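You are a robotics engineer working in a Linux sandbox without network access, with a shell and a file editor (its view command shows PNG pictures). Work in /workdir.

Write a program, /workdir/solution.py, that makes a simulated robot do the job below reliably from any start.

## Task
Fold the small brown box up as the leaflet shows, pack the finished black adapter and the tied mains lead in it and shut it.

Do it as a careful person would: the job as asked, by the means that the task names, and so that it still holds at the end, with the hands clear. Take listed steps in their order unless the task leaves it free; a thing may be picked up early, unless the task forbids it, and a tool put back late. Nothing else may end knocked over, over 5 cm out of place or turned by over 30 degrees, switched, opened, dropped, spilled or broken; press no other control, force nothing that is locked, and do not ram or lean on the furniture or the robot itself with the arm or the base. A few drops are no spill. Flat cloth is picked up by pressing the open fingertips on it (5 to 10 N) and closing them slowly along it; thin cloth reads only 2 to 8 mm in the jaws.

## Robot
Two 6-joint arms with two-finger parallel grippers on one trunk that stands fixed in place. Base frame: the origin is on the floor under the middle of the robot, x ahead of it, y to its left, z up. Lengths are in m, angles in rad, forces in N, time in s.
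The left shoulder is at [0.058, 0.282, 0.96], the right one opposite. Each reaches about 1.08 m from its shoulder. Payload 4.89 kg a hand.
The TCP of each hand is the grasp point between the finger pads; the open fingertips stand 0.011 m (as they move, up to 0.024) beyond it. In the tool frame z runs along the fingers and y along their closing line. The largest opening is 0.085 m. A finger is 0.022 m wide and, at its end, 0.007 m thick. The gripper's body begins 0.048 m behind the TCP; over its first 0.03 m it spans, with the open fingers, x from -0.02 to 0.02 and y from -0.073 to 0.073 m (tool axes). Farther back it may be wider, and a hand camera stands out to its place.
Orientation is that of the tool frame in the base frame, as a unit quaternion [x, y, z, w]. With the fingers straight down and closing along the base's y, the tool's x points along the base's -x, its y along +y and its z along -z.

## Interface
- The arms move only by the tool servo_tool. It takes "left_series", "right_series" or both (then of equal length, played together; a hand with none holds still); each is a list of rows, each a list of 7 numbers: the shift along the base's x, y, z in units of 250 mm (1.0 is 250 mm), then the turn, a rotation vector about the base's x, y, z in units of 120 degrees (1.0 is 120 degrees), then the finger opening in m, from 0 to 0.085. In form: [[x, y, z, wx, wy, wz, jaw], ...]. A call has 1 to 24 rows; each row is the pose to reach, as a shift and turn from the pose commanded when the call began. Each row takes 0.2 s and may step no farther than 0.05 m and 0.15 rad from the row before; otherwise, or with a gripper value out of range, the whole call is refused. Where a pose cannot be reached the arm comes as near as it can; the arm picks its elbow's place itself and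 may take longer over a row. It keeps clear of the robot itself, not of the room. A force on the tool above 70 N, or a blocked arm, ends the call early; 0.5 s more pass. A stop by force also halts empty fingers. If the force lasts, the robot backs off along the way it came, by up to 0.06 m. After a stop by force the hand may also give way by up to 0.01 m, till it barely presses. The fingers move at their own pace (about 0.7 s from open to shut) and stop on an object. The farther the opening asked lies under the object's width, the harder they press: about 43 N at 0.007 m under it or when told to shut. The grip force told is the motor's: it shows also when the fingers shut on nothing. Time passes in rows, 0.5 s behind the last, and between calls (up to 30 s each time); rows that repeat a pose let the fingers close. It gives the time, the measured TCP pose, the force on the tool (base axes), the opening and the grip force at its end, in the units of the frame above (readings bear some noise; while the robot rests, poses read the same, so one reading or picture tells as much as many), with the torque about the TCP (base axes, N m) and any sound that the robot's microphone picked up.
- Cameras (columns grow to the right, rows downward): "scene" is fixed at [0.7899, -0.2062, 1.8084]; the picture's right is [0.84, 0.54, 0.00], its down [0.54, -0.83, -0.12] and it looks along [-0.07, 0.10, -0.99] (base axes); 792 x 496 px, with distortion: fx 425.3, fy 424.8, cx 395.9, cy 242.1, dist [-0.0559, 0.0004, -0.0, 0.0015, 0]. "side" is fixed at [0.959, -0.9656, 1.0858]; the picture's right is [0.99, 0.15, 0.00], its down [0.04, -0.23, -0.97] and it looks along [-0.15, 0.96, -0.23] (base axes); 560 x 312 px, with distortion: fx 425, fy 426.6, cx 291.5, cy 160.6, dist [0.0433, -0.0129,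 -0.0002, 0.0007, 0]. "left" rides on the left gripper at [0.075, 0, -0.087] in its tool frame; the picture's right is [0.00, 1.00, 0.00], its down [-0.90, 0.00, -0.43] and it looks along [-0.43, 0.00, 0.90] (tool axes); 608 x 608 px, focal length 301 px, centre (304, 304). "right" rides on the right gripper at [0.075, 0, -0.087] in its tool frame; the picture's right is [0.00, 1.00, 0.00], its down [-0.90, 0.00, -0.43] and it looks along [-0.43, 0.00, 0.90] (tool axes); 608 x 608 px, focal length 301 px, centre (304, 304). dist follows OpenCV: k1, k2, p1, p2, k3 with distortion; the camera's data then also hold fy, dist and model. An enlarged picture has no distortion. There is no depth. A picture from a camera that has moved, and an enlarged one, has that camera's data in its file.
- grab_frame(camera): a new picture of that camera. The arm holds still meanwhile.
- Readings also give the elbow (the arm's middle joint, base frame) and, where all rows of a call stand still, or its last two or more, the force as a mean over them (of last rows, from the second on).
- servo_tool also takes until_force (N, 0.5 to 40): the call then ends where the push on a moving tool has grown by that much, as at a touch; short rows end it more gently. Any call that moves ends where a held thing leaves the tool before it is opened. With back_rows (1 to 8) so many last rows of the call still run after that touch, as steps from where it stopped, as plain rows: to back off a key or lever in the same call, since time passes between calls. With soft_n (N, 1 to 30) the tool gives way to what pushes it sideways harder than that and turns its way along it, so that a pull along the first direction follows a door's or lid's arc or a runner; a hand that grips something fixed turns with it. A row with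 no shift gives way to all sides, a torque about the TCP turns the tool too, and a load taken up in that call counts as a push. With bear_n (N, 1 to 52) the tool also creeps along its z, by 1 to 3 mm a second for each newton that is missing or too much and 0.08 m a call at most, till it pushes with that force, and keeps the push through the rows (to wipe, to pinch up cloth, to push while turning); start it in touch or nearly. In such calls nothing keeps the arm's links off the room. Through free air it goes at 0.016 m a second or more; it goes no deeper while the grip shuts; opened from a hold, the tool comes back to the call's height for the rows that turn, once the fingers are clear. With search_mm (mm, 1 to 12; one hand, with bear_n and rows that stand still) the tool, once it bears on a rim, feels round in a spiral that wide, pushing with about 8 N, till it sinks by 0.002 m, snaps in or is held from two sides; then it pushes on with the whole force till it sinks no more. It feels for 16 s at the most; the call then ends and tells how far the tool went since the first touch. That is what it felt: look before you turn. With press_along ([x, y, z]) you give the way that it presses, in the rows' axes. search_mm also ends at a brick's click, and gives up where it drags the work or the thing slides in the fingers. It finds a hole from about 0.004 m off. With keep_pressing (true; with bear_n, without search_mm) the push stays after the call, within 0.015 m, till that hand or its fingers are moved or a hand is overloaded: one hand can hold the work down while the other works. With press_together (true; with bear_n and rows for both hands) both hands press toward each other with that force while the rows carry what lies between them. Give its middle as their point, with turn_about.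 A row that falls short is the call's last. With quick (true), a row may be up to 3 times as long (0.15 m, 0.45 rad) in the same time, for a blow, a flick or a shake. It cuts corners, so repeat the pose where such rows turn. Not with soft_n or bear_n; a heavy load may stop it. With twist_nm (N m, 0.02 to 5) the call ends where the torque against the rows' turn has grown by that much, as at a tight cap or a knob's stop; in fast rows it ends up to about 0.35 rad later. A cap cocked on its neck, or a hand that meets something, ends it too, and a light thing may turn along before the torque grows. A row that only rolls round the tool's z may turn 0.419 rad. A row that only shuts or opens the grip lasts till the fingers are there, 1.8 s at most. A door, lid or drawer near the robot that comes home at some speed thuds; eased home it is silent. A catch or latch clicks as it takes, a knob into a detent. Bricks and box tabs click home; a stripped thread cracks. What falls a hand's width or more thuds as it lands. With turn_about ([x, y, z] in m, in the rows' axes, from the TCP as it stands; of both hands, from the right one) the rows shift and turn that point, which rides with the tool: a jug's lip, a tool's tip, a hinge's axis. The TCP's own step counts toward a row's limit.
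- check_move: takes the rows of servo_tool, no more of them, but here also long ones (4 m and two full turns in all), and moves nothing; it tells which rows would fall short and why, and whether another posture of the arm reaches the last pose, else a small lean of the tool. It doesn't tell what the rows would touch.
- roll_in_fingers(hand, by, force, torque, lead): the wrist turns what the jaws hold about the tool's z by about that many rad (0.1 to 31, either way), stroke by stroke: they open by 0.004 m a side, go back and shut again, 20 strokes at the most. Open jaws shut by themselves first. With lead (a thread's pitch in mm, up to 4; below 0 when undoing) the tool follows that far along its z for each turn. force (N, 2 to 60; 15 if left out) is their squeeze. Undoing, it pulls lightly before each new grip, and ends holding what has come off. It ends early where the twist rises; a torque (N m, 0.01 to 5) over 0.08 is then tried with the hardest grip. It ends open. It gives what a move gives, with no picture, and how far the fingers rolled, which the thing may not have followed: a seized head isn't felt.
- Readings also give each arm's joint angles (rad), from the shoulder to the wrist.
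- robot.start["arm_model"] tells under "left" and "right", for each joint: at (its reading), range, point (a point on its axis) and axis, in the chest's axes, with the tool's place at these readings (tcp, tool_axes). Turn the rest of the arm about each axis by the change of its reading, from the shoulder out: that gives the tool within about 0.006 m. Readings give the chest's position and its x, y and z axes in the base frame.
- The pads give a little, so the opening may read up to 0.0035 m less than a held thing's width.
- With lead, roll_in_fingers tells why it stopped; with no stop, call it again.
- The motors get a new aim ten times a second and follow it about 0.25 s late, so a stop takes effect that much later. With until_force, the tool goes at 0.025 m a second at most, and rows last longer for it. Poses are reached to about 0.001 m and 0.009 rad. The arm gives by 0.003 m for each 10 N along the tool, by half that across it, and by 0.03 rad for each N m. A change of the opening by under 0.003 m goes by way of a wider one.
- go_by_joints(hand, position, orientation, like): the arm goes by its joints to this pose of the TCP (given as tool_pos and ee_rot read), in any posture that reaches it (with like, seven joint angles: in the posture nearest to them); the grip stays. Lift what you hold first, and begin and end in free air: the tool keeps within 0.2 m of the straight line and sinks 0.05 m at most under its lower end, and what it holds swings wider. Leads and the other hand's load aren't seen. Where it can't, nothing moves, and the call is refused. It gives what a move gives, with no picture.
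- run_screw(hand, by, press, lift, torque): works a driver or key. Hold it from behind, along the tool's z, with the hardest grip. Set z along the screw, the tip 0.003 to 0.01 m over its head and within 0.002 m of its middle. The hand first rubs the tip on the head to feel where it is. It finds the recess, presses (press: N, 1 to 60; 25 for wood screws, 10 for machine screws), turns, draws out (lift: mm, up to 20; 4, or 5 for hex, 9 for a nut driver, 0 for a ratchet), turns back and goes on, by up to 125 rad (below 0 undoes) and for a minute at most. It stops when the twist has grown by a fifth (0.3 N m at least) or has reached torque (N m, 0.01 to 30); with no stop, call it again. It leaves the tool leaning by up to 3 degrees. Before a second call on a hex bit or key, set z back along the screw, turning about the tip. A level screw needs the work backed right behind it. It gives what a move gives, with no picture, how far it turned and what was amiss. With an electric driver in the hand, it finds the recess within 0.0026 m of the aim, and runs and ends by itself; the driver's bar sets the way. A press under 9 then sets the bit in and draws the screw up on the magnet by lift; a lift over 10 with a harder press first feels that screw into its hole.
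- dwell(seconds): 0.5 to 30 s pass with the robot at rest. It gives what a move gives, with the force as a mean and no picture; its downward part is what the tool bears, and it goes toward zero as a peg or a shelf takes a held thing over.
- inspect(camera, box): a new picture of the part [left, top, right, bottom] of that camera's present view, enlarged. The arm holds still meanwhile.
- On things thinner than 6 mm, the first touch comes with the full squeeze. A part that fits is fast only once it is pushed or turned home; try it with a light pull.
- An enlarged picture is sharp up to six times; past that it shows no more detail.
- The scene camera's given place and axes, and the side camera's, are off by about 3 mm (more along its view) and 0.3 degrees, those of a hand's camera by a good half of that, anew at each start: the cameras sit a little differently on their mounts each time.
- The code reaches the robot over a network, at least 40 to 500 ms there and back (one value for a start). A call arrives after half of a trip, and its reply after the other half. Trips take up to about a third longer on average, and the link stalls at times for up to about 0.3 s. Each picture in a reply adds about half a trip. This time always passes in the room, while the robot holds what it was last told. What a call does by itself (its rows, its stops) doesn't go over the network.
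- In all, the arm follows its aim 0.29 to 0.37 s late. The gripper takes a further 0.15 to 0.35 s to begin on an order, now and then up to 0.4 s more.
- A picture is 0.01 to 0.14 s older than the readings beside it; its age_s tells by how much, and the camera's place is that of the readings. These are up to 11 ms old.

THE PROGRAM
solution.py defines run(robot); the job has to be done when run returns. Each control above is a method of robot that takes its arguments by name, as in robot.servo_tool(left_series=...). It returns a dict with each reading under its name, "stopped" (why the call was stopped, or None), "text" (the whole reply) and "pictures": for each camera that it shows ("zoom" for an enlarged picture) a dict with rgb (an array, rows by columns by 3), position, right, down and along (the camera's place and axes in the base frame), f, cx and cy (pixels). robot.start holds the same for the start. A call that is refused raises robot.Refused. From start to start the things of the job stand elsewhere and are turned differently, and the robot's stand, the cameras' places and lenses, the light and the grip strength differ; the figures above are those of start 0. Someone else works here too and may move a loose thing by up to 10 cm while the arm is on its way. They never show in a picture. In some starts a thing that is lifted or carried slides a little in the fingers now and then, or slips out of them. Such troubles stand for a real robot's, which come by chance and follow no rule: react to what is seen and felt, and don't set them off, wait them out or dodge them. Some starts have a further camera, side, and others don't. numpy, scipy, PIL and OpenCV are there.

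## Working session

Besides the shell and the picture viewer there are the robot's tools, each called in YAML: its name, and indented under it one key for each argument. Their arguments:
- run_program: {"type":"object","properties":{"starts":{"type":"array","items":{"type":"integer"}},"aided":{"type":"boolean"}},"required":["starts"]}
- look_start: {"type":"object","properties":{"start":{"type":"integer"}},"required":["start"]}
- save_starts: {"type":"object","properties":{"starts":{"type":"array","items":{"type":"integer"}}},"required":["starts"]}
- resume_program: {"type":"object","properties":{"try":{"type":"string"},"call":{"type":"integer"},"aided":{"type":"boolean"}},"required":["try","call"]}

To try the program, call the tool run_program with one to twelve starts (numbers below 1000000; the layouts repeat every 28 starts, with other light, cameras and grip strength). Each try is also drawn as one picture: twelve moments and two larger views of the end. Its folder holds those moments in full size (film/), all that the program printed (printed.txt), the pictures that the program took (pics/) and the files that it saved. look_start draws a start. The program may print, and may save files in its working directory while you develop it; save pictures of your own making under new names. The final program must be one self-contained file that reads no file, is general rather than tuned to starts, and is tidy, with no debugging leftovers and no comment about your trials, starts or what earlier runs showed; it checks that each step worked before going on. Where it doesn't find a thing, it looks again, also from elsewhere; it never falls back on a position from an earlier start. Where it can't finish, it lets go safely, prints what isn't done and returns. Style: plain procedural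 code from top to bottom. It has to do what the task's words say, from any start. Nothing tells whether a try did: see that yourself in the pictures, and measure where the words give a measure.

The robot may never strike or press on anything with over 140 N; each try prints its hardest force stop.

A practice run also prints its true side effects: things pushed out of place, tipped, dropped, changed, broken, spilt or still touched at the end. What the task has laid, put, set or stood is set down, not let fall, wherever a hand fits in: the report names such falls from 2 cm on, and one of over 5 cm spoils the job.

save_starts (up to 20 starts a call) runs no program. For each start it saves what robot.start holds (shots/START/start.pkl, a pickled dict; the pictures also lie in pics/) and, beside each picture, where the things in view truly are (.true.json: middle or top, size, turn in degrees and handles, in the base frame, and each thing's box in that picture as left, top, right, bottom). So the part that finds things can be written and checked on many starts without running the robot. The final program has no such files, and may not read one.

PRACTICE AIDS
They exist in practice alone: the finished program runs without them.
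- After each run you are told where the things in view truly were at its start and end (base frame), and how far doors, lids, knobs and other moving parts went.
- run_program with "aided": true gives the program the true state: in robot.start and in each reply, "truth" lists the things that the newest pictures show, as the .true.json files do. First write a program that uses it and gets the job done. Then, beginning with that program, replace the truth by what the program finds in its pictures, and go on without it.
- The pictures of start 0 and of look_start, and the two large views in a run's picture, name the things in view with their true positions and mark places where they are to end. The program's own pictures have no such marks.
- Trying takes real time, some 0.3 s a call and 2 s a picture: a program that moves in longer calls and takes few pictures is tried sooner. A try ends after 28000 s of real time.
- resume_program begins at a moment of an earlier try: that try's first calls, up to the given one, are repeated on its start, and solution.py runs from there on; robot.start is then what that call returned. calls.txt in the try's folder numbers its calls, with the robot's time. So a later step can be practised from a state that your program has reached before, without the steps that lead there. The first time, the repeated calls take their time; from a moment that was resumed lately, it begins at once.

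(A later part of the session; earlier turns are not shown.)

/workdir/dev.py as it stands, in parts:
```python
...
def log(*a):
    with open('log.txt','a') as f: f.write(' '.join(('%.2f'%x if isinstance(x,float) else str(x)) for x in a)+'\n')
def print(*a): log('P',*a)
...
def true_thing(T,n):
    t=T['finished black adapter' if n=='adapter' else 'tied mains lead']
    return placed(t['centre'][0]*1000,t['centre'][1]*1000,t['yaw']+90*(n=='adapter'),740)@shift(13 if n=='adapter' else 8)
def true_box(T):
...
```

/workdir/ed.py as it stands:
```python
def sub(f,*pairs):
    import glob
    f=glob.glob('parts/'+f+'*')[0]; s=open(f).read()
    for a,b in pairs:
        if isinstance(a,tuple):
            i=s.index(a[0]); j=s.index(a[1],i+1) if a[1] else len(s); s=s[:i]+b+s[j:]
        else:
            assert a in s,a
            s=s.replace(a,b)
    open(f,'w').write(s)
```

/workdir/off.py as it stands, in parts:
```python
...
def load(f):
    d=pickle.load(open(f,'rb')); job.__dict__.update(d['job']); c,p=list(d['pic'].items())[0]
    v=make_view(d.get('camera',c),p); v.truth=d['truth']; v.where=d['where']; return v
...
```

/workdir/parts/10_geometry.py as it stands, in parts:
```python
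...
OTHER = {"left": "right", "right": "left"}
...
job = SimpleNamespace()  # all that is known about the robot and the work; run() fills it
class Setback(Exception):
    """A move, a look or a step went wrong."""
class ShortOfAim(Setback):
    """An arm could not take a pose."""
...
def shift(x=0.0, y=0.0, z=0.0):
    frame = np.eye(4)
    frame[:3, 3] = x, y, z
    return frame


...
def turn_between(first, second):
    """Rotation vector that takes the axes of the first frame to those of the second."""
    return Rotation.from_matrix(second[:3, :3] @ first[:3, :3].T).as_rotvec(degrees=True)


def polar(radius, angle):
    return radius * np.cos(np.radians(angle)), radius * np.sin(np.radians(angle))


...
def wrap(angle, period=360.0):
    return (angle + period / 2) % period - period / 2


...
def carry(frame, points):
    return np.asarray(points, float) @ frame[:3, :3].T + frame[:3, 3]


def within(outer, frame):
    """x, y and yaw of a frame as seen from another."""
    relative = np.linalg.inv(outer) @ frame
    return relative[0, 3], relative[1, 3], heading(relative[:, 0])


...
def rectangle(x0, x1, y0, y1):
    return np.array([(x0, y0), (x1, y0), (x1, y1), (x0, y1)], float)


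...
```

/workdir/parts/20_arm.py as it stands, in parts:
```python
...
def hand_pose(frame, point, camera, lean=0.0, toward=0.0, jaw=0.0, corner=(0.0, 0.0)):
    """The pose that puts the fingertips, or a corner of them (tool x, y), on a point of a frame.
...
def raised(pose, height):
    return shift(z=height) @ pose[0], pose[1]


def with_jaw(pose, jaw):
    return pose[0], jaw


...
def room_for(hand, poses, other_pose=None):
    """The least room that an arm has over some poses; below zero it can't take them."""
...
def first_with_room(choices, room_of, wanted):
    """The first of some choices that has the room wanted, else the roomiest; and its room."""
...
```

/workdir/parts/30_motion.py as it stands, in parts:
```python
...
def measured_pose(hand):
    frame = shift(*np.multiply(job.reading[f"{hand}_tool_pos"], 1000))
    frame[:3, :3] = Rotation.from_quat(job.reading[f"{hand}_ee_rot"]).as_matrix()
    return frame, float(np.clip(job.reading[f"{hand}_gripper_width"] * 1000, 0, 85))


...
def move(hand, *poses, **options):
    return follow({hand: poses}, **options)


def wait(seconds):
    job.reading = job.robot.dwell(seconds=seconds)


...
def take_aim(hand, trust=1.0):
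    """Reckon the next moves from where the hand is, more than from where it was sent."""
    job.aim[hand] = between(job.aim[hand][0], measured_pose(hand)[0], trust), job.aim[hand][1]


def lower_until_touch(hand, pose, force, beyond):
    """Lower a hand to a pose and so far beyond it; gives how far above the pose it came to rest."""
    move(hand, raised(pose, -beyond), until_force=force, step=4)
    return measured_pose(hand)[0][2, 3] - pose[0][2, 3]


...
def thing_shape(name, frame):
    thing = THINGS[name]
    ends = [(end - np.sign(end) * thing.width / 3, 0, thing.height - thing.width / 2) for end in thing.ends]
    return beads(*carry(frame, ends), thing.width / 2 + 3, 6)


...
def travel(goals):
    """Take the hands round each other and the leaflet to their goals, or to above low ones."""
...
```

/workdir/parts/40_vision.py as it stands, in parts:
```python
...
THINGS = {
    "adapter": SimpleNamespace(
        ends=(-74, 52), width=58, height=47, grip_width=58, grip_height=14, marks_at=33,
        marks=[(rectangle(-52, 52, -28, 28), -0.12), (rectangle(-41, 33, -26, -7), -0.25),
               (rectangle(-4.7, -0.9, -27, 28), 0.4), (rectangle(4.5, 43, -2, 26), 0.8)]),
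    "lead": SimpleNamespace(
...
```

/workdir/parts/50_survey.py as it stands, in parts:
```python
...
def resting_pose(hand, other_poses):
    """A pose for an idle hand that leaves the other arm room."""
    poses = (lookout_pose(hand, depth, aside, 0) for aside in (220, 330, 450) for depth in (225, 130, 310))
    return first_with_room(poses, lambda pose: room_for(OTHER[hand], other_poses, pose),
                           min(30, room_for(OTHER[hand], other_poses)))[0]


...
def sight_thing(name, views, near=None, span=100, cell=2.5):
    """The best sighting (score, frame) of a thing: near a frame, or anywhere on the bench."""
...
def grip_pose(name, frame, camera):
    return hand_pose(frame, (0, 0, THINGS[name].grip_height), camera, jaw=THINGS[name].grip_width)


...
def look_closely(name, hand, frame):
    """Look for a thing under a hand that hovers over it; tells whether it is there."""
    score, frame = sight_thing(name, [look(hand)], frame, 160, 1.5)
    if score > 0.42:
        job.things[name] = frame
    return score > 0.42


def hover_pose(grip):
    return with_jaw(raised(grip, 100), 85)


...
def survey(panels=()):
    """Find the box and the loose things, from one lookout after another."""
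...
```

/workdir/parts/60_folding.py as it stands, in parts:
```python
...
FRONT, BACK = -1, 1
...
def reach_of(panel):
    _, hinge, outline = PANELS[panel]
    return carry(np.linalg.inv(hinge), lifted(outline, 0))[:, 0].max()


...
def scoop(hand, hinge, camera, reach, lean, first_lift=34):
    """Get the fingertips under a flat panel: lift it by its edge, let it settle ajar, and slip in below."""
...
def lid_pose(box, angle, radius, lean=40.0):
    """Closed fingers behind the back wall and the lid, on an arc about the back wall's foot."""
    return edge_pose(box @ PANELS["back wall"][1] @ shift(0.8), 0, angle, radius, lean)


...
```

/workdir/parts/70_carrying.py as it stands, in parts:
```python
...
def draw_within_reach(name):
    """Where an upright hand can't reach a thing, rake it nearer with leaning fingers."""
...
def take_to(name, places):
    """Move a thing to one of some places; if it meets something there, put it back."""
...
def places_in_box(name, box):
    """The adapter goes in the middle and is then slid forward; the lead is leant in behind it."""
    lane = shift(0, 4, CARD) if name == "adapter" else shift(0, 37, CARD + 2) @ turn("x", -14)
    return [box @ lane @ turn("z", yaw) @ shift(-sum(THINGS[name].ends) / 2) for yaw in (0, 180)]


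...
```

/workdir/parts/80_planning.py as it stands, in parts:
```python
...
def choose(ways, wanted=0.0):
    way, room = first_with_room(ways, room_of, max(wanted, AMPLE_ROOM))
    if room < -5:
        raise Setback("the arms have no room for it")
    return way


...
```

View /workdir/v/m.png

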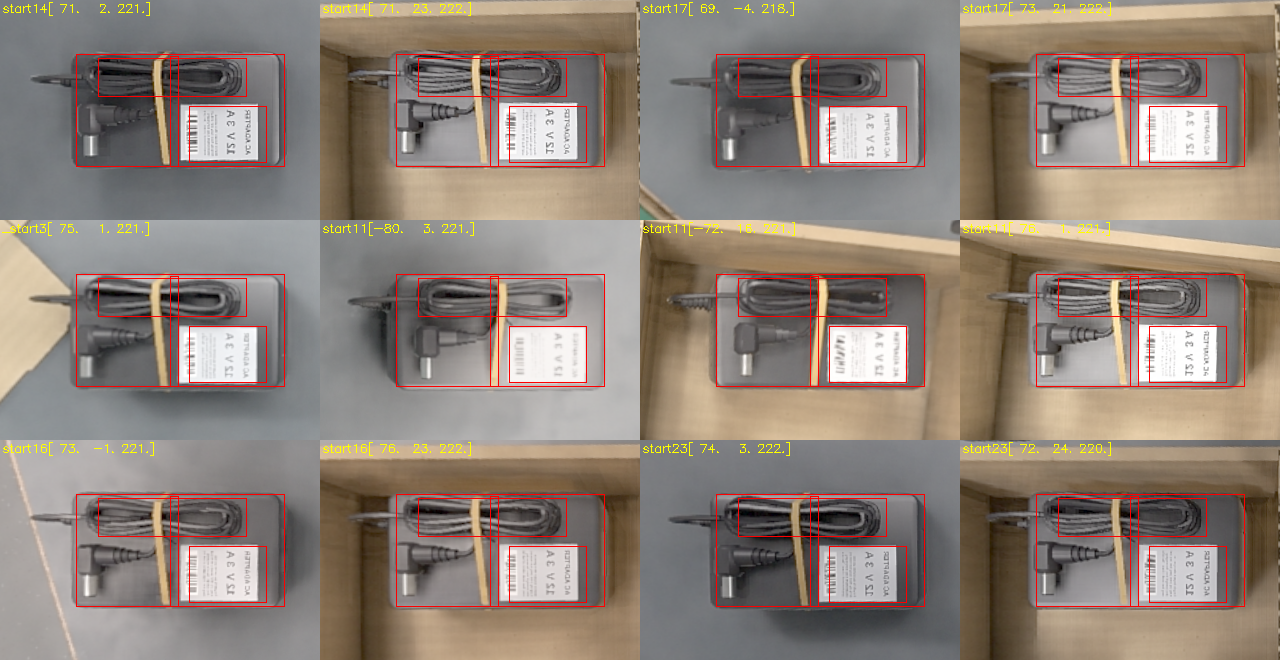

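```bash
cd /workdir && python3 - <<'E'
from ed import sub
sub('30',(('        stopped = job.reading["stopped"]','def move('),'''        stopped = job.reading["stopped"]
        fell_short = re.search(r"out of reach.*", job.reading["text"])
        number = re.search(r"row (\\d+)", stopped or (fell_short[0] if fell_short else ""))
        done = min(int(number[1]), len(batch)) if number else len(batch)
        job.aim.update(batch[done - 1])
        astray = max(map(miss_of, paths)) > 20
        if stopped or fell_short or astray:
            for hand in paths:
                take_aim(hand)
        if stopped and "as much as was asked" in stopped:
            return True
        if stopped and (job.load or "left the tool" not in stopped):
            raise Setback(stopped)
        if astray and not stopped:
            raise ShortOfAim("an arm fell short of its aim")
        rows = rows[max(done - 1, 1) if stopped else done:]
    return False


'''),
('''    return np.linalg.norm((measured_pose(hand)[0] - job.aim[hand][0])[:3, 3])
''','''    """How far a hand is from where it was sent; a degree counts as a millimetre."""
    frame, aim = measured_pose(hand)[0], job.aim[hand][0]
    return np.linalg.norm([(frame - aim)[:3, 3], turn_between(frame, aim)])
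'''))
sub('60',("def scoop(hand, hinge, camera, reach, lean, first_lift=34):",'def scoop(hand, hinge, camera, reach, first_lift, lean):'),
('''let it settle ajar, and slip in below."""''','''let it settle ajar, and slip in below.

    Where the fingers lean far, the panels that it hangs on ride up with it."""'''),
("in ((8, 0), (12, 0.2)","in ((7, 0), (7, 0), (8, 0), (12, 0.2)"),
("way.camera, reach_of(panel), 10)\n    move","way.camera, reach_of(panel), first_lift=34, lean=10)\n    move"),
('reach_of("inner wall"), 32, first_lift=46)','reach_of("inner wall"), first_lift=46, lean=32)'),
('''reach_of("flap"), 32)
    move''','''reach_of("flap"), first_lift=46, lean=32)
    move'''),
('''range(8, 58, 7)])
    wait(5)
    move(hand, *[flap(57, 25)] * 3, flap(57, 25, 65))
    move(hand, arc(38, 272, 20)''','''range(8, 51, 7)], rest=8)
    move(hand, flap(50, 25), rest=4)
    move(hand, arc(33, 272, 20)'''),
("flap(57, 25), lid_pose(box, 38, 272, 20)","flap(50, 25), lid_pose(box, 33, 272, 20)"))
sub('50',('''def locate_thing(''','''def hover_and_look(name, frame):
    """Bring a hand over the place where a thing should be, and look; tells whether it is there."""
    hovers = [(hand, hover_pose(grip_pose(name, frame, camera)))
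              for hand in hands_by_nearness(frame) for camera in (0, 180, 90, 270)]
    (hand, hover), room = first_with_room(hovers, lambda choice: room_for(choice[0], choice[1:]), 15)
    if room < 0:
        return False
    travel({hand: hover, OTHER[hand]: resting_pose(OTHER[hand], [hover])})
    return look_closely(name, hand, frame)


def locate_thing('''),
(("        hovers = [(hand, hover_pose(grip_pose(name, frame, camera)))\n                  for","    return name in job.things"),"        hover_and_look(name, frame)\n"))
sub('70',(("    shape = thing_shape(name, np.linalg.inv(line)","def pick_up"),'''    along, across = np.abs(polar(1, within(line, frame)[2]))
    behind = -1 / max(along / THINGS[name].ends[1], 2 * across / THINGS[name].width)
    rakes = ([hand_pose(line, (x, 0, 17), camera, lean, jaw=25) for x in (behind - gap, behind + 10 - room)]
             for gap in (50, 35) for lean in (25, 35, 45, 55) for camera in (165, 195))
    start, end = choose(SimpleNamespace(hand=hand, poses=poses, hold=None) for poses in rakes).poses
    travel({hand: start, OTHER[hand]: resting_pose(OTHER[hand], [start, end])})
    move(hand, raised(end, lower_until_touch(hand, start, 4, 0) + 1), step=12)
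    move(hand, (shift(*-20 * line[:3, 0]) @ job.aim[hand][0], 25))
    survey()


'''),
("        draw_within_reach(name)\n        way = choose","        way = choose"),
('''    grip = way.poses[1]
    move(hand, with_jaw(hover_pose(grip), grip[1]), raised(grip, 50))
    if lower_until_touch(hand, grip, 6, 0) > 6:
        raise Setback(f"the fingers met something on their way down to the {name}")
    move(hand, with_jaw(grip, 0), rest=4)
''','''    grip = way.poses[1]
    move(hand, with_jaw(hover_pose(grip), grip[1]), raised(grip, 85 if is_over_floor(name) else 50))
    height = lower_until_touch(hand, grip, 6, 0)
    if height > 6 and not is_over_floor(name):
        raise Setback(f"the fingers met something on their way down to the {name}")
    move(hand, with_jaw(raised(grip, height + 4 if height > 6 else 0), 0), rest=4)
'''),
('''@ job.things[name]
    return way
''','''@ job.things[name]
'''),
(("def lies_in_box",None),'''def middle_in_box(name):
    """Where a thing's middle is in the box frame, and how far it is turned from lengthwise."""
    x, y, yaw = within(job.box, job.things[name] @ shift(sum(THINGS[name].ends) / 2))
    return x, y, wrap(yaw, 180)


def is_over_floor(name):
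    x, y, _ = middle_in_box(name)
    return abs(x) < 86 and abs(y) < 62


def lies_in_lane(name, foremost, hindmost):
    """Whether a thing lies along the box between two depths, clear of where the wings come down."""
    x, y, yaw = middle_in_box(name)
    return abs(x) < 19 and foremost < y < hindmost and abs(yaw) < 14


def slide_adapter_forward():
    x = within(job.box, job.things["adapter"])[0]
    way = choose(SimpleNamespace(hand=hand, hold=None, poses=[hand_pose(job.box, (x, y, z), camera)
                                                              for y, z in ((48, 24), (22, 24), (26, 95), (48, 150))])
                 for hand, camera in product((job.hand_at[FRONT], job.hand_at[BACK]), (job.near, job.near + 180)))
    travel({way.hand: way.poses[0], OTHER[way.hand]: resting_pose(OTHER[way.hand], way.poses)})
    if lower_until_touch(way.hand, way.poses[0], 5, 0) > 6:
        raise Setback("the fingers found no gap behind the adapter")
    move(way.hand, way.poses[1], step=5)
    move(way.hand, way.poses[2])


def pack(name, _way):
    """Put a thing in the box, unless it is there already, and look whether it lies where it should."""
    if name == "lead" or not lies_in_lane(name, -25, 12):
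        take_to(name, places_in_box(name, job.box))
    if name == "adapter":
        slide_adapter_forward()
    if hover_and_look(name, job.things[name]) and lies_in_lane(name, *THINGS[name].lane):
        job.packed.add(name)


'''))
sub('40',("grip_height=14, marks_at=33,","grip_height=14, lane=(-25, -8), marks_at=38.5,"),("grip_height=7, marks_at","grip_height=7, lane=(24, 50), marks_at"),
("# Its marks are","# Its lane is the span of y in the box in which its middle is to end.\n# Its marks are"),("ends=(-74, 52)","ends=(-71, 52)"))
E
sed -i "s/shift(13 if/shift(10.7 if/" off.py dev.py
cat > t6.py <<'E'
from off import *
V=[]
for d in sorted(glob.glob('runs/033*')+glob.glob('runs/028*')):
    L=open(d+'/log.txt').read().split('\n'); seen=set(); k=0
    for a,b in zip(L,L[1:]):
        if ' pic ' in a and (b.startswith('C adapter') or ('pic right' in a and 'survey' in a and (k:=k+1)%9==1)):
            v=load(d+'/p%03d.pkl'%int(a.split()[1])); T=true_thing(v.truth,'adapter'); key=tuple((carry(np.linalg.inv(T),v.frame[:3,3])/40).round())
            if key not in seen: seen.add(key); V.append((v,T,dict(job.__dict__),b[0]=='C'))
M=THINGS['adapter'].marks
for nm,marks in (('old',M),('half',[M[0],M[1],(rectangle(-4.7,-0.9,8,28),0.4),M[3]]),('wide',[M[0],M[1],(np.array([(-8,-27),(2.5,-27),(-0.9,28),(-4.7,28)]),0.25),M[3]])):
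    THINGS['adapter'].marks=marks
    for close in(True,False):
        o=[]
        for v,T,j,c in V:
            if c==close:
                job.__dict__.update(j); s,f=sight_thing('adapter',[v],T,*((100,1.5) if c else (100,2.5))); e=within(T,f); o.append('%.0f:%.0f,%.0f'%(s*100,np.hypot(*e[:2]),e[2]))
        print(nm,close,*o)
E
python3 t6.py
```

```text
old True 58:2,-5 53:3,-3 61:3,-4 61:3,-2 50:3,-4 59:4,-6 58:2,-4 45:4,6 47:3,-3 48:3,-3 57:3,-5 51:3,-6 55:4,-6 53:3,-5 53:3,4 53:3,4 49:3,-5 59:4,-6 52:4,-6 48:4,-3 53:4,3 48:3,5
old False 56:0,-5 30:78,84 58:2,-4 58:2,-5 31:77,82 57:0,-2 53:0,-0 53:3,3 59:0,0 56:0,-2 57:4,-1 57:3,1 61:0,4 63:0,-1 56:3,-2 60:2,0 53:3,5 50:3,4 57:0,0 54:0,-2
half True 57:1,-2 58:1,-0 61:1,-1 61:1,-2 54:1,2 56:3,-3 60:1,-1 49:3,-3 49:4,3 49:4,6 60:1,1 52:1,-0 54:52,-180 57:1,1 62:1,1 61:1,1 54:3,4 56:3,-3 55:4,3 52:4,3 60:1,-3 55:1,-4
half False 52:0,-5 33:48,-6 55:0,1 58:0,0 33:50,-3 54:0,-2 58:4,-5 57:4,-7 62:4,-5 53:0,-2 55:3,4 58:3,1 59:0,-1 64:0,-1 56:3,-2 61:2,0 58:4,-5 57:6,-6 60:4,-5 52:0,3
wide True 55:1,-2 53:1,-0 58:1,-1 59:1,-2 49:1,-1 56:3,-3 57:2,-1 45:1,3 47:3,-0 47:3,-0 57:1,-2 50:1,-3 51:3,-3 52:3,-2 56:1,1 55:1,1 50:3,-2 56:3,-3 50:4,-3 49:3,-0 54:4,3 49:1,-1
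wide False 55:0,-5 30:78,84 59:2,-4 60:2,-5 29:77,82 56:0,-2 54:0,-0 53:3,3 60:0,0 56:2,-2 57:4,-1 56:3,1 60:0,4 63:0,-1 57:3,-2 59:2,0 53:0,-0 51:3,4 58:0,0 55:0,3
```

```bash
cd /workdir && ls && wc -l parts/*.py && cat b.sh sm.sh ed.py
```

```text
__pycache__
b.sh
dev.py
ed.py
geo.py
lay.py
lg.sh
mk.sh
mont.py
off.py
parts
pics
rs.py
runs
shots
sm.sh
solution.py
src
start0
t1.py
t2.py
t3.py
t4.py
t5.py
t6.py
v
  168 parts/10_geometry.py
  111 parts/20_arm.py
  169 parts/30_motion.py
  258 parts/40_vision.py
  150 parts/50_survey.py
  284 parts/60_folding.py
  128 parts/70_carrying.py
  231 parts/80_planning.py
   11 parts/90_run.py
 1510 total
#!/bin/bash
# dev build: parts 1-8 + given run + spy
cat parts/[1-8]*.py ${1:--} dev.py > solution.py; python3 -m py_compile solution.py
#!/bin/bash
# summary of runs NNN
date +%T
for d in /workdir/runs/$1*; do echo "== $(basename $d)"; python3 - $d/log.txt ${2:-170} <<'P'
import sys,re
W=int(sys.argv[2]); o=''
for l in open(sys.argv[1]).read().split('\n'):
    if l.startswith('   .') or not l or ('left the tool' in l and re.search('turn_ear|roll_front|stand_lid',l)): continue
    if l.startswith('S'):
        m=re.match(r'S (NOTSEEN)? ([\d.]+) \[(.*?)\](.*)',l)
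        if m:
            e=max(abs(float(x)) for x in m[3].split()); fs=re.findall(r'(\w+)=(-?\d+)\((-?\d+)\)',m[4])
            t=(' NOTSEEN' if m[1] else '')+(' a%s'%m[2] if float(m[2])<0.85 else '')+(' e%.1f'%e if e>1.2 and o else '')
            t+=''.join(' %s=%s(%s)'%f if abs(int(f[1])-int(f[2]))>7 else ' %s%s'%f[:2] if k==0 else '' for k,f in enumerate(fs)); o+=t or '.'
        else: o+=' '+' '.join(l.split()[1:2])
    elif l.startswith('D'): o+=';'
    elif l.startswith('   !') and 'click' in l: o+=' <%s>'%l.split('heard: ')[1]
    elif l.startswith('C'): o+=' C'+l[2]+('-' if 'False' in l else '+')+re.sub(r'\.| (?= )|(?<=\[) +','',l[l.find('['):] if '[' in l else '')
    elif l[0] in 'TB' and l[1]==' ': o+=' '+re.sub(r'\.| (?= )|(?<=\[) +','',l)
    else: o+='\n'+l[:W]+'\n'
print(o.replace('\n\n','\n').rstrip())
P
done
def sub(f,*pairs):
    import glob
    f=glob.glob('parts/'+f+'*')[0]; s=open(f).read()
    for a,b in pairs:
        if isinstance(a,tuple):
            i=s.index(a[0]); j=s.index(a[1],i+1) if a[1] else len(s); s=s[:i]+b+s[j:]
        else:
            assert a in s,a
            s=s.replace(a,b)
    open(f,'w').write(s)
```

```bash
cd /workdir && cat parts/10_geometry.py parts/20_arm.py
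```

```text
"""Fold the mailer box, pack the adapter and the mains lead in it, and shut it.

Lengths are in mm and angles in degrees, except where the robot is called.
Frames are 4 x 4 matrices; a hand's pose is a pair (frame of the TCP, jaw opening).
Box frame:   origin under the middle of the box's floor, y toward the lid, z up.
Bench frame: origin on the bench's front edge, x toward the leaflet, y to the left, z up.
"""
import re
from contextlib import suppress
from functools import partial
from itertools import product
from types import SimpleNamespace

import cv2
import numpy as np
from scipy import ndimage
from scipy.optimize import least_squares
from scipy.spatial.distance import cdist
from scipy.spatial.transform import Rotation

HANDS = ("left", "right")
OTHER = {"left": "right", "right": "left"}
LEFTWARD = {"left": 1, "right": -1}

job = SimpleNamespace()  # all that is known about the robot and the work; run() fills it


class Setback(Exception):
    """A move, a look or a step went wrong."""


class ShortOfAim(Setback):
    """An arm could not take a pose."""


# ---------------------------------------------------------------- frames

def shift(x=0.0, y=0.0, z=0.0):
    frame = np.eye(4)
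    frame[:3, 3] = x, y, z
    return frame


def turn(axis, angle):
    i, j = {"x": (1, 2), "y": (2, 0), "z": (0, 1)}[axis]
    frame = np.eye(4)
    frame[i, i], frame[j, i] = polar(1.0, angle)
    frame[j, j], frame[i, j] = frame[i, i], -frame[j, i]
    return frame


def turn_by_vector(vector):
    frame = np.eye(4)
    frame[:3, :3] = Rotation.from_rotvec(vector, degrees=True).as_matrix()
    return frame


def turn_between(first, second):
    """Rotation vector that takes the axes of the first frame to those of the second."""
    return Rotation.from_matrix(second[:3, :3] @ first[:3, :3].T).as_rotvec(degrees=True)


def polar(radius, angle):
    return radius * np.cos(np.radians(angle)), radius * np.sin(np.radians(angle))


def heading(vector):
    return np.degrees(np.arctan2(vector[1], vector[0]))


def wrap(angle, period=360.0):
    return (angle + period / 2) % period - period / 2


def placed(x, y, yaw, z=0.0):
    return shift(x, y, z) @ turn("z", yaw)


def carry(frame, points):
    return np.asarray(points, float) @ frame[:3, :3].T + frame[:3, 3]


def within(outer, frame):
    """x, y and yaw of a frame as seen from another."""
    relative = np.linalg.inv(outer) @ frame
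    return relative[0, 3], relative[1, 3], heading(relative[:, 0])


def lifted(points, z):
    points = np.asarray(points, float)
    return np.concatenate([points, np.full(points.shape[:-1] + (1,), z)], axis=-1)


def rectangle(x0, x1, y0, y1):
    return np.array([(x0, y0), (x1, y0), (x1, y1), (x0, y1)], float)


# ---------------------------------------------------------------- the box's cutting pattern

CARD = 1.5
BLANK_MIDDLE = 52.0


def cutting_pattern():
    """For each panel: the panel it hangs on, its hinge frame (x points outward), its outline."""
    panels = {
        "floor": (None, np.eye(4), rectangle(-86, 86, -62.2, 62.2)),
        "front wall": ("floor", placed(0, -62.2, -90), rectangle(-86, 86, -117.9, -62.2)),
        "wall top": ("front wall", placed(0, -117.9, -90), rectangle(-85, 85, -122.8, -117.9)),
        "inner wall": ("wall top", placed(0, -122.8, -90),
                       np.array([(-81, -178.6), (81, -178.6), (84, -122.8), (-84, -122.8)])),
        "back wall": ("floor", placed(0, 62.2, 90), rectangle(-86, 86, 62.2, 118.2)),
        "lid": ("back wall", placed(0, 118.2, 90), rectangle(-83, 83, 118.2, 235.4)),
        "flap": ("lid", placed(0, 235.4, 90),
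                 np.array([(-78.5, 235.4), (78.5, 235.4), (66.5, 284.5), (-66.5, 284.5)])),
    }
    ear = np.array([(88, 60), (141, 60), (141, 100), (131, 120), (88, 120)])
    wing = np.array([(83, 123.5), (92, 125), (102, 131.5), (113, 144), (131.5, 175),
                     (131.5, 212), (83, 230.5)])
    for side, x in (("left", -1), ("right", 1)):
        outward = 90 - 90 * x
        panels[f"{side} side"] = ("floor", placed(86 * x, 0, outward),
                                  rectangle(86 * x, 142 * x, -60, 60))
        panels[f"{side} wing"] = ("lid", placed(82.5 * x, 194, outward), wing * (x, 1))
        for end, y in (("front", -1), ("back", 1)):
            panels[f"{side} {end} ear"] = (f"{side} side", placed(86 * x, 60 * y, 90 * y),
                                           ear * (x, y))
    return panels


PANELS = cutting_pattern()


def panel_frames(angles):
    """The frames that take each panel from the flat blank to its folded place."""
    frames = {None: np.eye(4)}
    for name, (parent, hinge, _) in PANELS.items():
        axis = hinge @ shift(z=CARD / 2)
        frames[name] = frames[parent] @ axis @ turn("y", -angles.get(name, 0)) @ np.linalg.inv(axis)
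    return frames


def panel_outlines(box, angles):
    frames = panel_frames(angles)
    return [carry(box @ frames[name], lifted(PANELS[name][2], CARD / 2)) for name in PANELS]


def rim_points(spacing):
    """Points along the panels' edges in the flat blank: their panels' numbers, places and directions."""
    found = []
    for number, (_, _, outline) in enumerate(PANELS.values()):
        for start, end in zip(outline, np.roll(outline, -1, axis=0)):
            length = np.linalg.norm(end - start)
            found += [(number, start + (end - start) * distance / length, (end - start) / length)
                      for distance in np.arange(3, length - 2, spacing)]
    numbers, places, directions = map(np.array, zip(*found))
    return numbers, lifted(places, CARD / 2), lifted(directions, 0)


FINE_RIM, COARSE_RIM = rim_points(4), rim_points(25)


def folded(box, angles, numbers, points):
    """Where points of the flat blank, on the panels with these numbers, are in the folded box."""
    frames = (box @ np.array(list(panel_frames(angles).values())[1:]))[numbers]
    return np.einsum("nij,nj->ni", frames[:, :3, :3], points) + frames[:, :3, 3]


# ---------------------------------------------------------------- hands and arms

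UPPER_ARM, FOREARM, WRIST_ASIDE, WRIST_AHEAD, WRIST_TO_TCP = 425.0, 392.0, 134.0, 100.0, 242.0
HALF_FINGER = 11.0
ARM_MARGINS = np.outer([32] * 18 + [-4] * 36, (0, 0, 0, 1))  # the robot keeps wide of its upper arms
LEAFLET_LEAN, LEAFLET_WIDTH, LEAFLET_HEIGHT, WALL_DISTANCE = 20.0, 425.0, 290.0, 520.0


def tip_length(jaw):
    """How far the fingertips stand beyond the TCP; they swing forward as the jaws close."""
    return 11 + 0.93 * (np.sqrt(57.15 ** 2 - (jaw / 2 - 4.9) ** 2) - 43)


def hand_pose(frame, point, camera, lean=0.0, toward=0.0, jaw=0.0, corner=(0.0, 0.0)):
    """The pose that puts the fingertips, or a corner of them (tool x, y), on a point of a frame.

    The hand points down with its camera at the heading `camera`, and its wrist leans over by
    `lean` to the heading `toward`."""
    tilt = turn("z", toward) @ turn("y", lean) @ turn("z", camera - toward) @ turn("x", 180)
    return frame @ shift(*point) @ tilt @ shift(-corner[0], -corner[1], -tip_length(jaw)), jaw


def tip_of(pose):
    return carry(pose[0], (0, 0, tip_length(pose[1])))


def raised(pose, height):
    return shift(z=height) @ pose[0], pose[1]


def with_jaw(pose, jaw):
    return pose[0], jaw


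def beads(start, end, radius, count):
    """A limb as a row of spheres (x, y, z, radius)."""
    return lifted(start + np.outer(np.arange(count) / (count - 1), end - start), radius)


def gap_between(first, second):
    return (cdist(first[:, :3], second[:, :3]) - first[:, 3:] - second[:, 3]).min()


def arm_shape(hand, pose):
    """The arm at a pose as spheres, and how much room its own build leaves it there."""
    across, closing, along, tcp = pose[0][:3].T
    shoulder, side, up = job.shoulder[hand], -LEFTWARD[hand], np.array([0, 0, 1.0])
    wrist = tcp - WRIST_TO_TCP * along
    distance = max(np.hypot(*(wrist - shoulder)[:2]), WRIST_ASIDE)
    pan = heading(wrist - shoulder) - side * np.degrees(np.arcsin(WRIST_ASIDE / distance))
    ahead, inward = lifted([polar(1, pan), polar(side, pan + 90)], 0)
    pivot = (along @ ahead) * up - along[2] * ahead
    pivot /= np.linalg.norm(pivot)
    forearm_end = wrist - WRIST_AHEAD * pivot - WRIST_ASIDE * inward
    span = np.array([ahead, up]) @ (forearm_end - shoulder)
    length = np.linalg.norm(span)
    cosine = (UPPER_ARM ** 2 + length ** 2 - FOREARM ** 2) / (2 * UPPER_ARM * length)
    out, high = polar(UPPER_ARM, heading(span) + np.degrees(np.arccos(np.clip(cosine, -1, 1))))
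    elbow = shoulder + out * ahead + high * up
    near = np.vstack([beads(shoulder - 160 * up, shoulder + 20 * up, 65, 4),
                      beads(shoulder + 40 * inward, shoulder + 158 * inward, 60, 4),
                      beads(shoulder + 138 * inward, elbow + 138 * inward, 50, 10)])
    middle = np.vstack([beads(elbow + 27 * inward, elbow + 147 * inward, 58, 4),
                        beads(elbow + 7 * inward, forearm_end + 7 * inward, 42, 10)])
    knuckle, finger = (40 + pose[1] / 8) * closing, pose[1] / 2 * closing
    far = np.vstack([beads(forearm_end - 13 * inward, forearm_end + 134 * inward, 42, 5),
                     beads(wrist - 70 * pivot, wrist + 10 * pivot, 42, 3),
                     beads(wrist - 20 * along, wrist + 155 * along, 42, 6),
                     beads(tcp - 110 * along + 45 * across, tcp - 92 * along + 78 * across, 22, 2),
                     beads(tcp - 65 * along + knuckle, tcp + finger, 20, 3),
                     beads(tcp - 65 * along - knuckle, tcp - finger, 20, 3)])
    roll = np.degrees(np.arccos(np.clip(-across @ pivot, -1, 1)))
    room = min(UPPER_ARM + FOREARM - 8 - length, length - 130, 3 * (172 - roll),
               gap_between(near, far) - 22)
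    return np.vstack([near, middle, far]), room


def room_at_back(spheres):
    """How far an arm stays from the leaflet and from the wall behind it."""
    x, y, z = carry(np.linalg.inv(job.leaflet), spheres[:, :3]).T
    cosine, sine = polar(1, LEAFLET_LEAN)
    off = [np.maximum(z * sine - x * cosine, 0), np.maximum(abs(y) - LEAFLET_WIDTH / 2, 0),
           np.maximum(z - LEAFLET_HEIGHT, 0)]
    to_wall = WALL_DISTANCE - carry(np.linalg.inv(job.bench), spheres[:, :3])[:, 0]
    return (np.minimum(np.linalg.norm(off, axis=0), to_wall) - spheres[:, 3]).min()


def room_for(hand, poses, other_pose=None):
    """The least room that an arm has over some poses; below zero it can't take them."""
    rooms = []
    other = arm_shape(OTHER[hand], other_pose)[0] + ARM_MARGINS if other_pose else None
    for pose in poses:
        spheres, room = arm_shape(hand, pose)
        rooms += [room, room_at_back(spheres) + 10]
        if other_pose:
            rooms.append(gap_between(spheres + ARM_MARGINS, other))
    return min(rooms)


def first_with_room(choices, room_of, wanted):
    """The first of some choices that has the room wanted, else the roomiest; and its room."""
    best = (None, -np.inf)
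    for choice in choices:
        room = room_of(choice)
        if room >= wanted:
            return choice, room
        if room > best[1]:
            best = choice, room
    return best
```

```bash
cd /workdir && cat parts/30_motion.py
```

```text
# ---------------------------------------------------------------- moving

ROW_STEP, ROW_TURN, ROWS_A_CALL = 42.0, 8.3, 24


def measured_pose(hand):
    frame = shift(*np.multiply(job.reading[f"{hand}_tool_pos"], 1000))
    frame[:3, :3] = Rotation.from_quat(job.reading[f"{hand}_ee_rot"]).as_matrix()
    return frame, float(np.clip(job.reading[f"{hand}_gripper_width"] * 1000, 0, 85))


def force_on(hand):
    return np.array(job.reading[f"{hand}_contact_force"])


def between(first, second, share):
    frame = turn_by_vector(share * turn_between(first, second)) @ first
    frame[:3, 3] = first[:3, 3] + share * (second[:3, 3] - first[:3, 3])
    return frame


def cut_into_rows(paths, step):
    """Rows {hand: pose} that take the hands through their paths, pose by pose together."""
    rows, last = [], {hand: job.aim[hand] for hand in paths}
    for index in range(max(map(len, paths.values()))):
        goal = {hand: path[min(index, len(path) - 1)] for hand, path in paths.items()}
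        count = 1 + int(max(max(np.linalg.norm((goal[hand][0] - last[hand][0])[:3, 3]) / step,
                                np.linalg.norm(turn_between(last[hand][0], goal[hand][0])) / ROW_TURN)
                            for hand in paths))
        rows += [{hand: (between(last[hand][0], goal[hand][0], (part + 1) / count), goal[hand][1])
                  for hand in paths} for part in range(count)]
        last = goal
    return rows


def servo_row(origin, pose):
    return [*((pose[0] - origin[0])[:3, 3] / 250).tolist(),
            *(turn_between(origin[0], pose[0]) / 120).tolist(), float(pose[1]) / 1000]


def follow(paths, step=ROW_STEP, rest=0, **options):
    """Take one or both hands through lists of poses; tells whether an awaited touch ended the move.

    Card that leaves the jaws is no reason to stop; a thing that is being carried is."""
    rows = cut_into_rows(paths, step)
    rows += rows[-1:] * rest
    while rows:
        batch = rows[:ROWS_A_CALL]
        series = {f"{hand}_series": [servo_row(job.aim[hand], row[hand]) for row in batch] for hand in paths}
        job.reading = job.robot.servo_tool(**series, **options)
        job.clicked |= "click" in job.reading["text"]
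        stopped = job.reading["stopped"]
        fell_short = re.search(r"out of reach.*", job.reading["text"])
        number = re.search(r"row (\d+)", stopped or (fell_short[0] if fell_short else ""))
        done = min(int(number[1]), len(batch)) if number else len(batch)
        job.aim.update(batch[done - 1])
        astray = max(map(miss_of, paths)) > 20
        if stopped or fell_short or astray:
            for hand in paths:
                take_aim(hand)
        if stopped and "as much as was asked" in stopped:
            return True
        if stopped and (job.load or "left the tool" not in stopped):
            raise Setback(stopped)
        if astray and not stopped:
            raise ShortOfAim("an arm fell short of its aim")
        rows = rows[max(done - 1, 1) if stopped else done:]
    return False


def move(hand, *poses, **options):
    return follow({hand: poses}, **options)


def wait(seconds):
    job.reading = job.robot.dwell(seconds=seconds)


def miss_of(hand):
    """How far a hand is from where it was sent; a degree counts as a millimetre."""
    frame, aim = measured_pose(hand)[0], job.aim[hand][0]
    return np.linalg.norm([(frame - aim)[:3, 3], turn_between(frame, aim)])


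def take_aim(hand, trust=1.0):
    """Reckon the next moves from where the hand is, more than from where it was sent."""
    job.aim[hand] = between(job.aim[hand][0], measured_pose(hand)[0], trust), job.aim[hand][1]


def lower_until_touch(hand, pose, force, beyond):
    """Lower a hand to a pose and so far beyond it; gives how far above the pose it came to rest."""
    move(hand, raised(pose, -beyond), until_force=force, step=4)
    return measured_pose(hand)[0][2, 3] - pose[0][2, 3]


def set_jaw(hand, jaw):
    move(hand, with_jaw(job.aim[hand], jaw), rest=3)


def lean_and_roll(hand, pose):
    """A pose's lean as a rotation vector, and its camera's heading on the wrist's own range."""
    along = pose[0][:3, 2]
    lean = np.array([*polar(np.degrees(np.arccos(np.clip(-along[2], -1, 1))), heading(-along) + 90), 0])
    camera = heading((turn_by_vector(-lean) @ pose[0])[:, 0])
    wrist = carry(pose[0], (0, 0, -WRIST_TO_TCP))
    homeward = 180 + heading(wrist - job.shoulder[hand])
    homeward += LEFTWARD[hand] * heading((np.hypot(*(wrist - job.shoulder[hand])[:2]), WRIST_ASIDE))
    return np.r_[lean, homeward + wrap(camera - homeward)]


def box_shape(box):
    return lifted(folded(box, job.angles, *COARSE_RIM[:2]), 0)


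def thing_shape(name, frame):
    thing = THINGS[name]
    ends = [(end - np.sign(end) * thing.width / 3, 0, thing.height - thing.width / 2) for end in thing.ends]
    return beads(*carry(frame, ends), thing.width / 2 + 3, 6)


def over(spheres, pose):
    """A pose, raised as far as a hand and its load need to pass over what lies near it."""
    tip = tip_of(pose)
    near = spheres[np.linalg.norm(spheres[:, :2] - tip[:2], axis=1) < 115 + spheres[:, 3]]
    return raised(pose, max((near[:, 2] + near[:, 3]).max(initial=job.bench[2, 3]) + 30 - tip[2], 0))


def routes(goals, bow, work):
    """For each hand the poses on a bowed line to its goal, all of them over the work."""
    ends = {hand: [np.r_[tip_of(pose), lean_and_roll(hand, pose)] for pose in (job.aim[hand], goal)]
            for hand, goal in goals.items()}
    count = 1 + int(max(max((np.linalg.norm((end - start)[:3]) + 2 * np.linalg.norm(bow)) / (ROW_STEP - 3),
                            np.linalg.norm((end - start)[3:]) / (ROW_TURN - 0.5))
                        for start, end in ends.values()))
    paths = {hand: [over(work, job.aim[hand])] for hand in goals}
    for share, (hand, (start, end)) in product(np.arange(1, count + 1) / count, ends.items()):
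        state = start + share * (end - start)
        aside = np.sin(np.pi * share) * job.bench[:3, :3] @ np.multiply(bow, (1, LEFTWARD[hand], 1))
        frame = shift(*state[:3] + aside) @ turn_by_vector(state[3:6])
        paths[hand].append(over(work, hand_pose(frame, (0, 0, 0), state[6], jaw=goals[hand][1])))
    return paths


def room_on_the_way(paths):
    """The least room that the arms, and a thing that is carried, have along some paths."""
    rooms = []
    for poses in zip(*paths.values()):
        both = {**job.aim, **dict(zip(paths, poses))}
        for hand, pose in zip(paths, poses):
            rooms.append(room_for(hand, [pose], both[OTHER[hand]]))
            if job.load:
                rooms.append(room_at_back(beads(*carry(pose[0], [(-50, 0, 15), (50, 0, 15)]), 25, 2)))
    return min(rooms)


def travel(goals):
    """Take the hands round each other and the leaflet to their goals, or to above low ones."""
    work = np.vstack([box_shape(job.box)]
                     + [thing_shape(name, frame) for name, frame in job.things.items() if name != job.load])
    bows = [(0, 0, 0), (0, 0, 80)] + [(*polar(size, angle), 0) for size in (70, 150) for angle in range(0, 360, 45)]
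    choices = [routes(goals, bow, work) for bow in bows]
    if job.load:
        choices.sort(key=lambda paths: max(tip_of(pose)[2] for path in paths.values() for pose in path) // 25)
    at_ends = room_on_the_way({hand: [path[0], path[-1]] for hand, path in choices[0].items()})
    follow(first_with_room(choices, room_on_the_way, min(15, at_ends - 5))[0], rest=1)
    for hand in goals:
        take_aim(hand, 0.4 if miss_of(hand) < 3 else 1)
```

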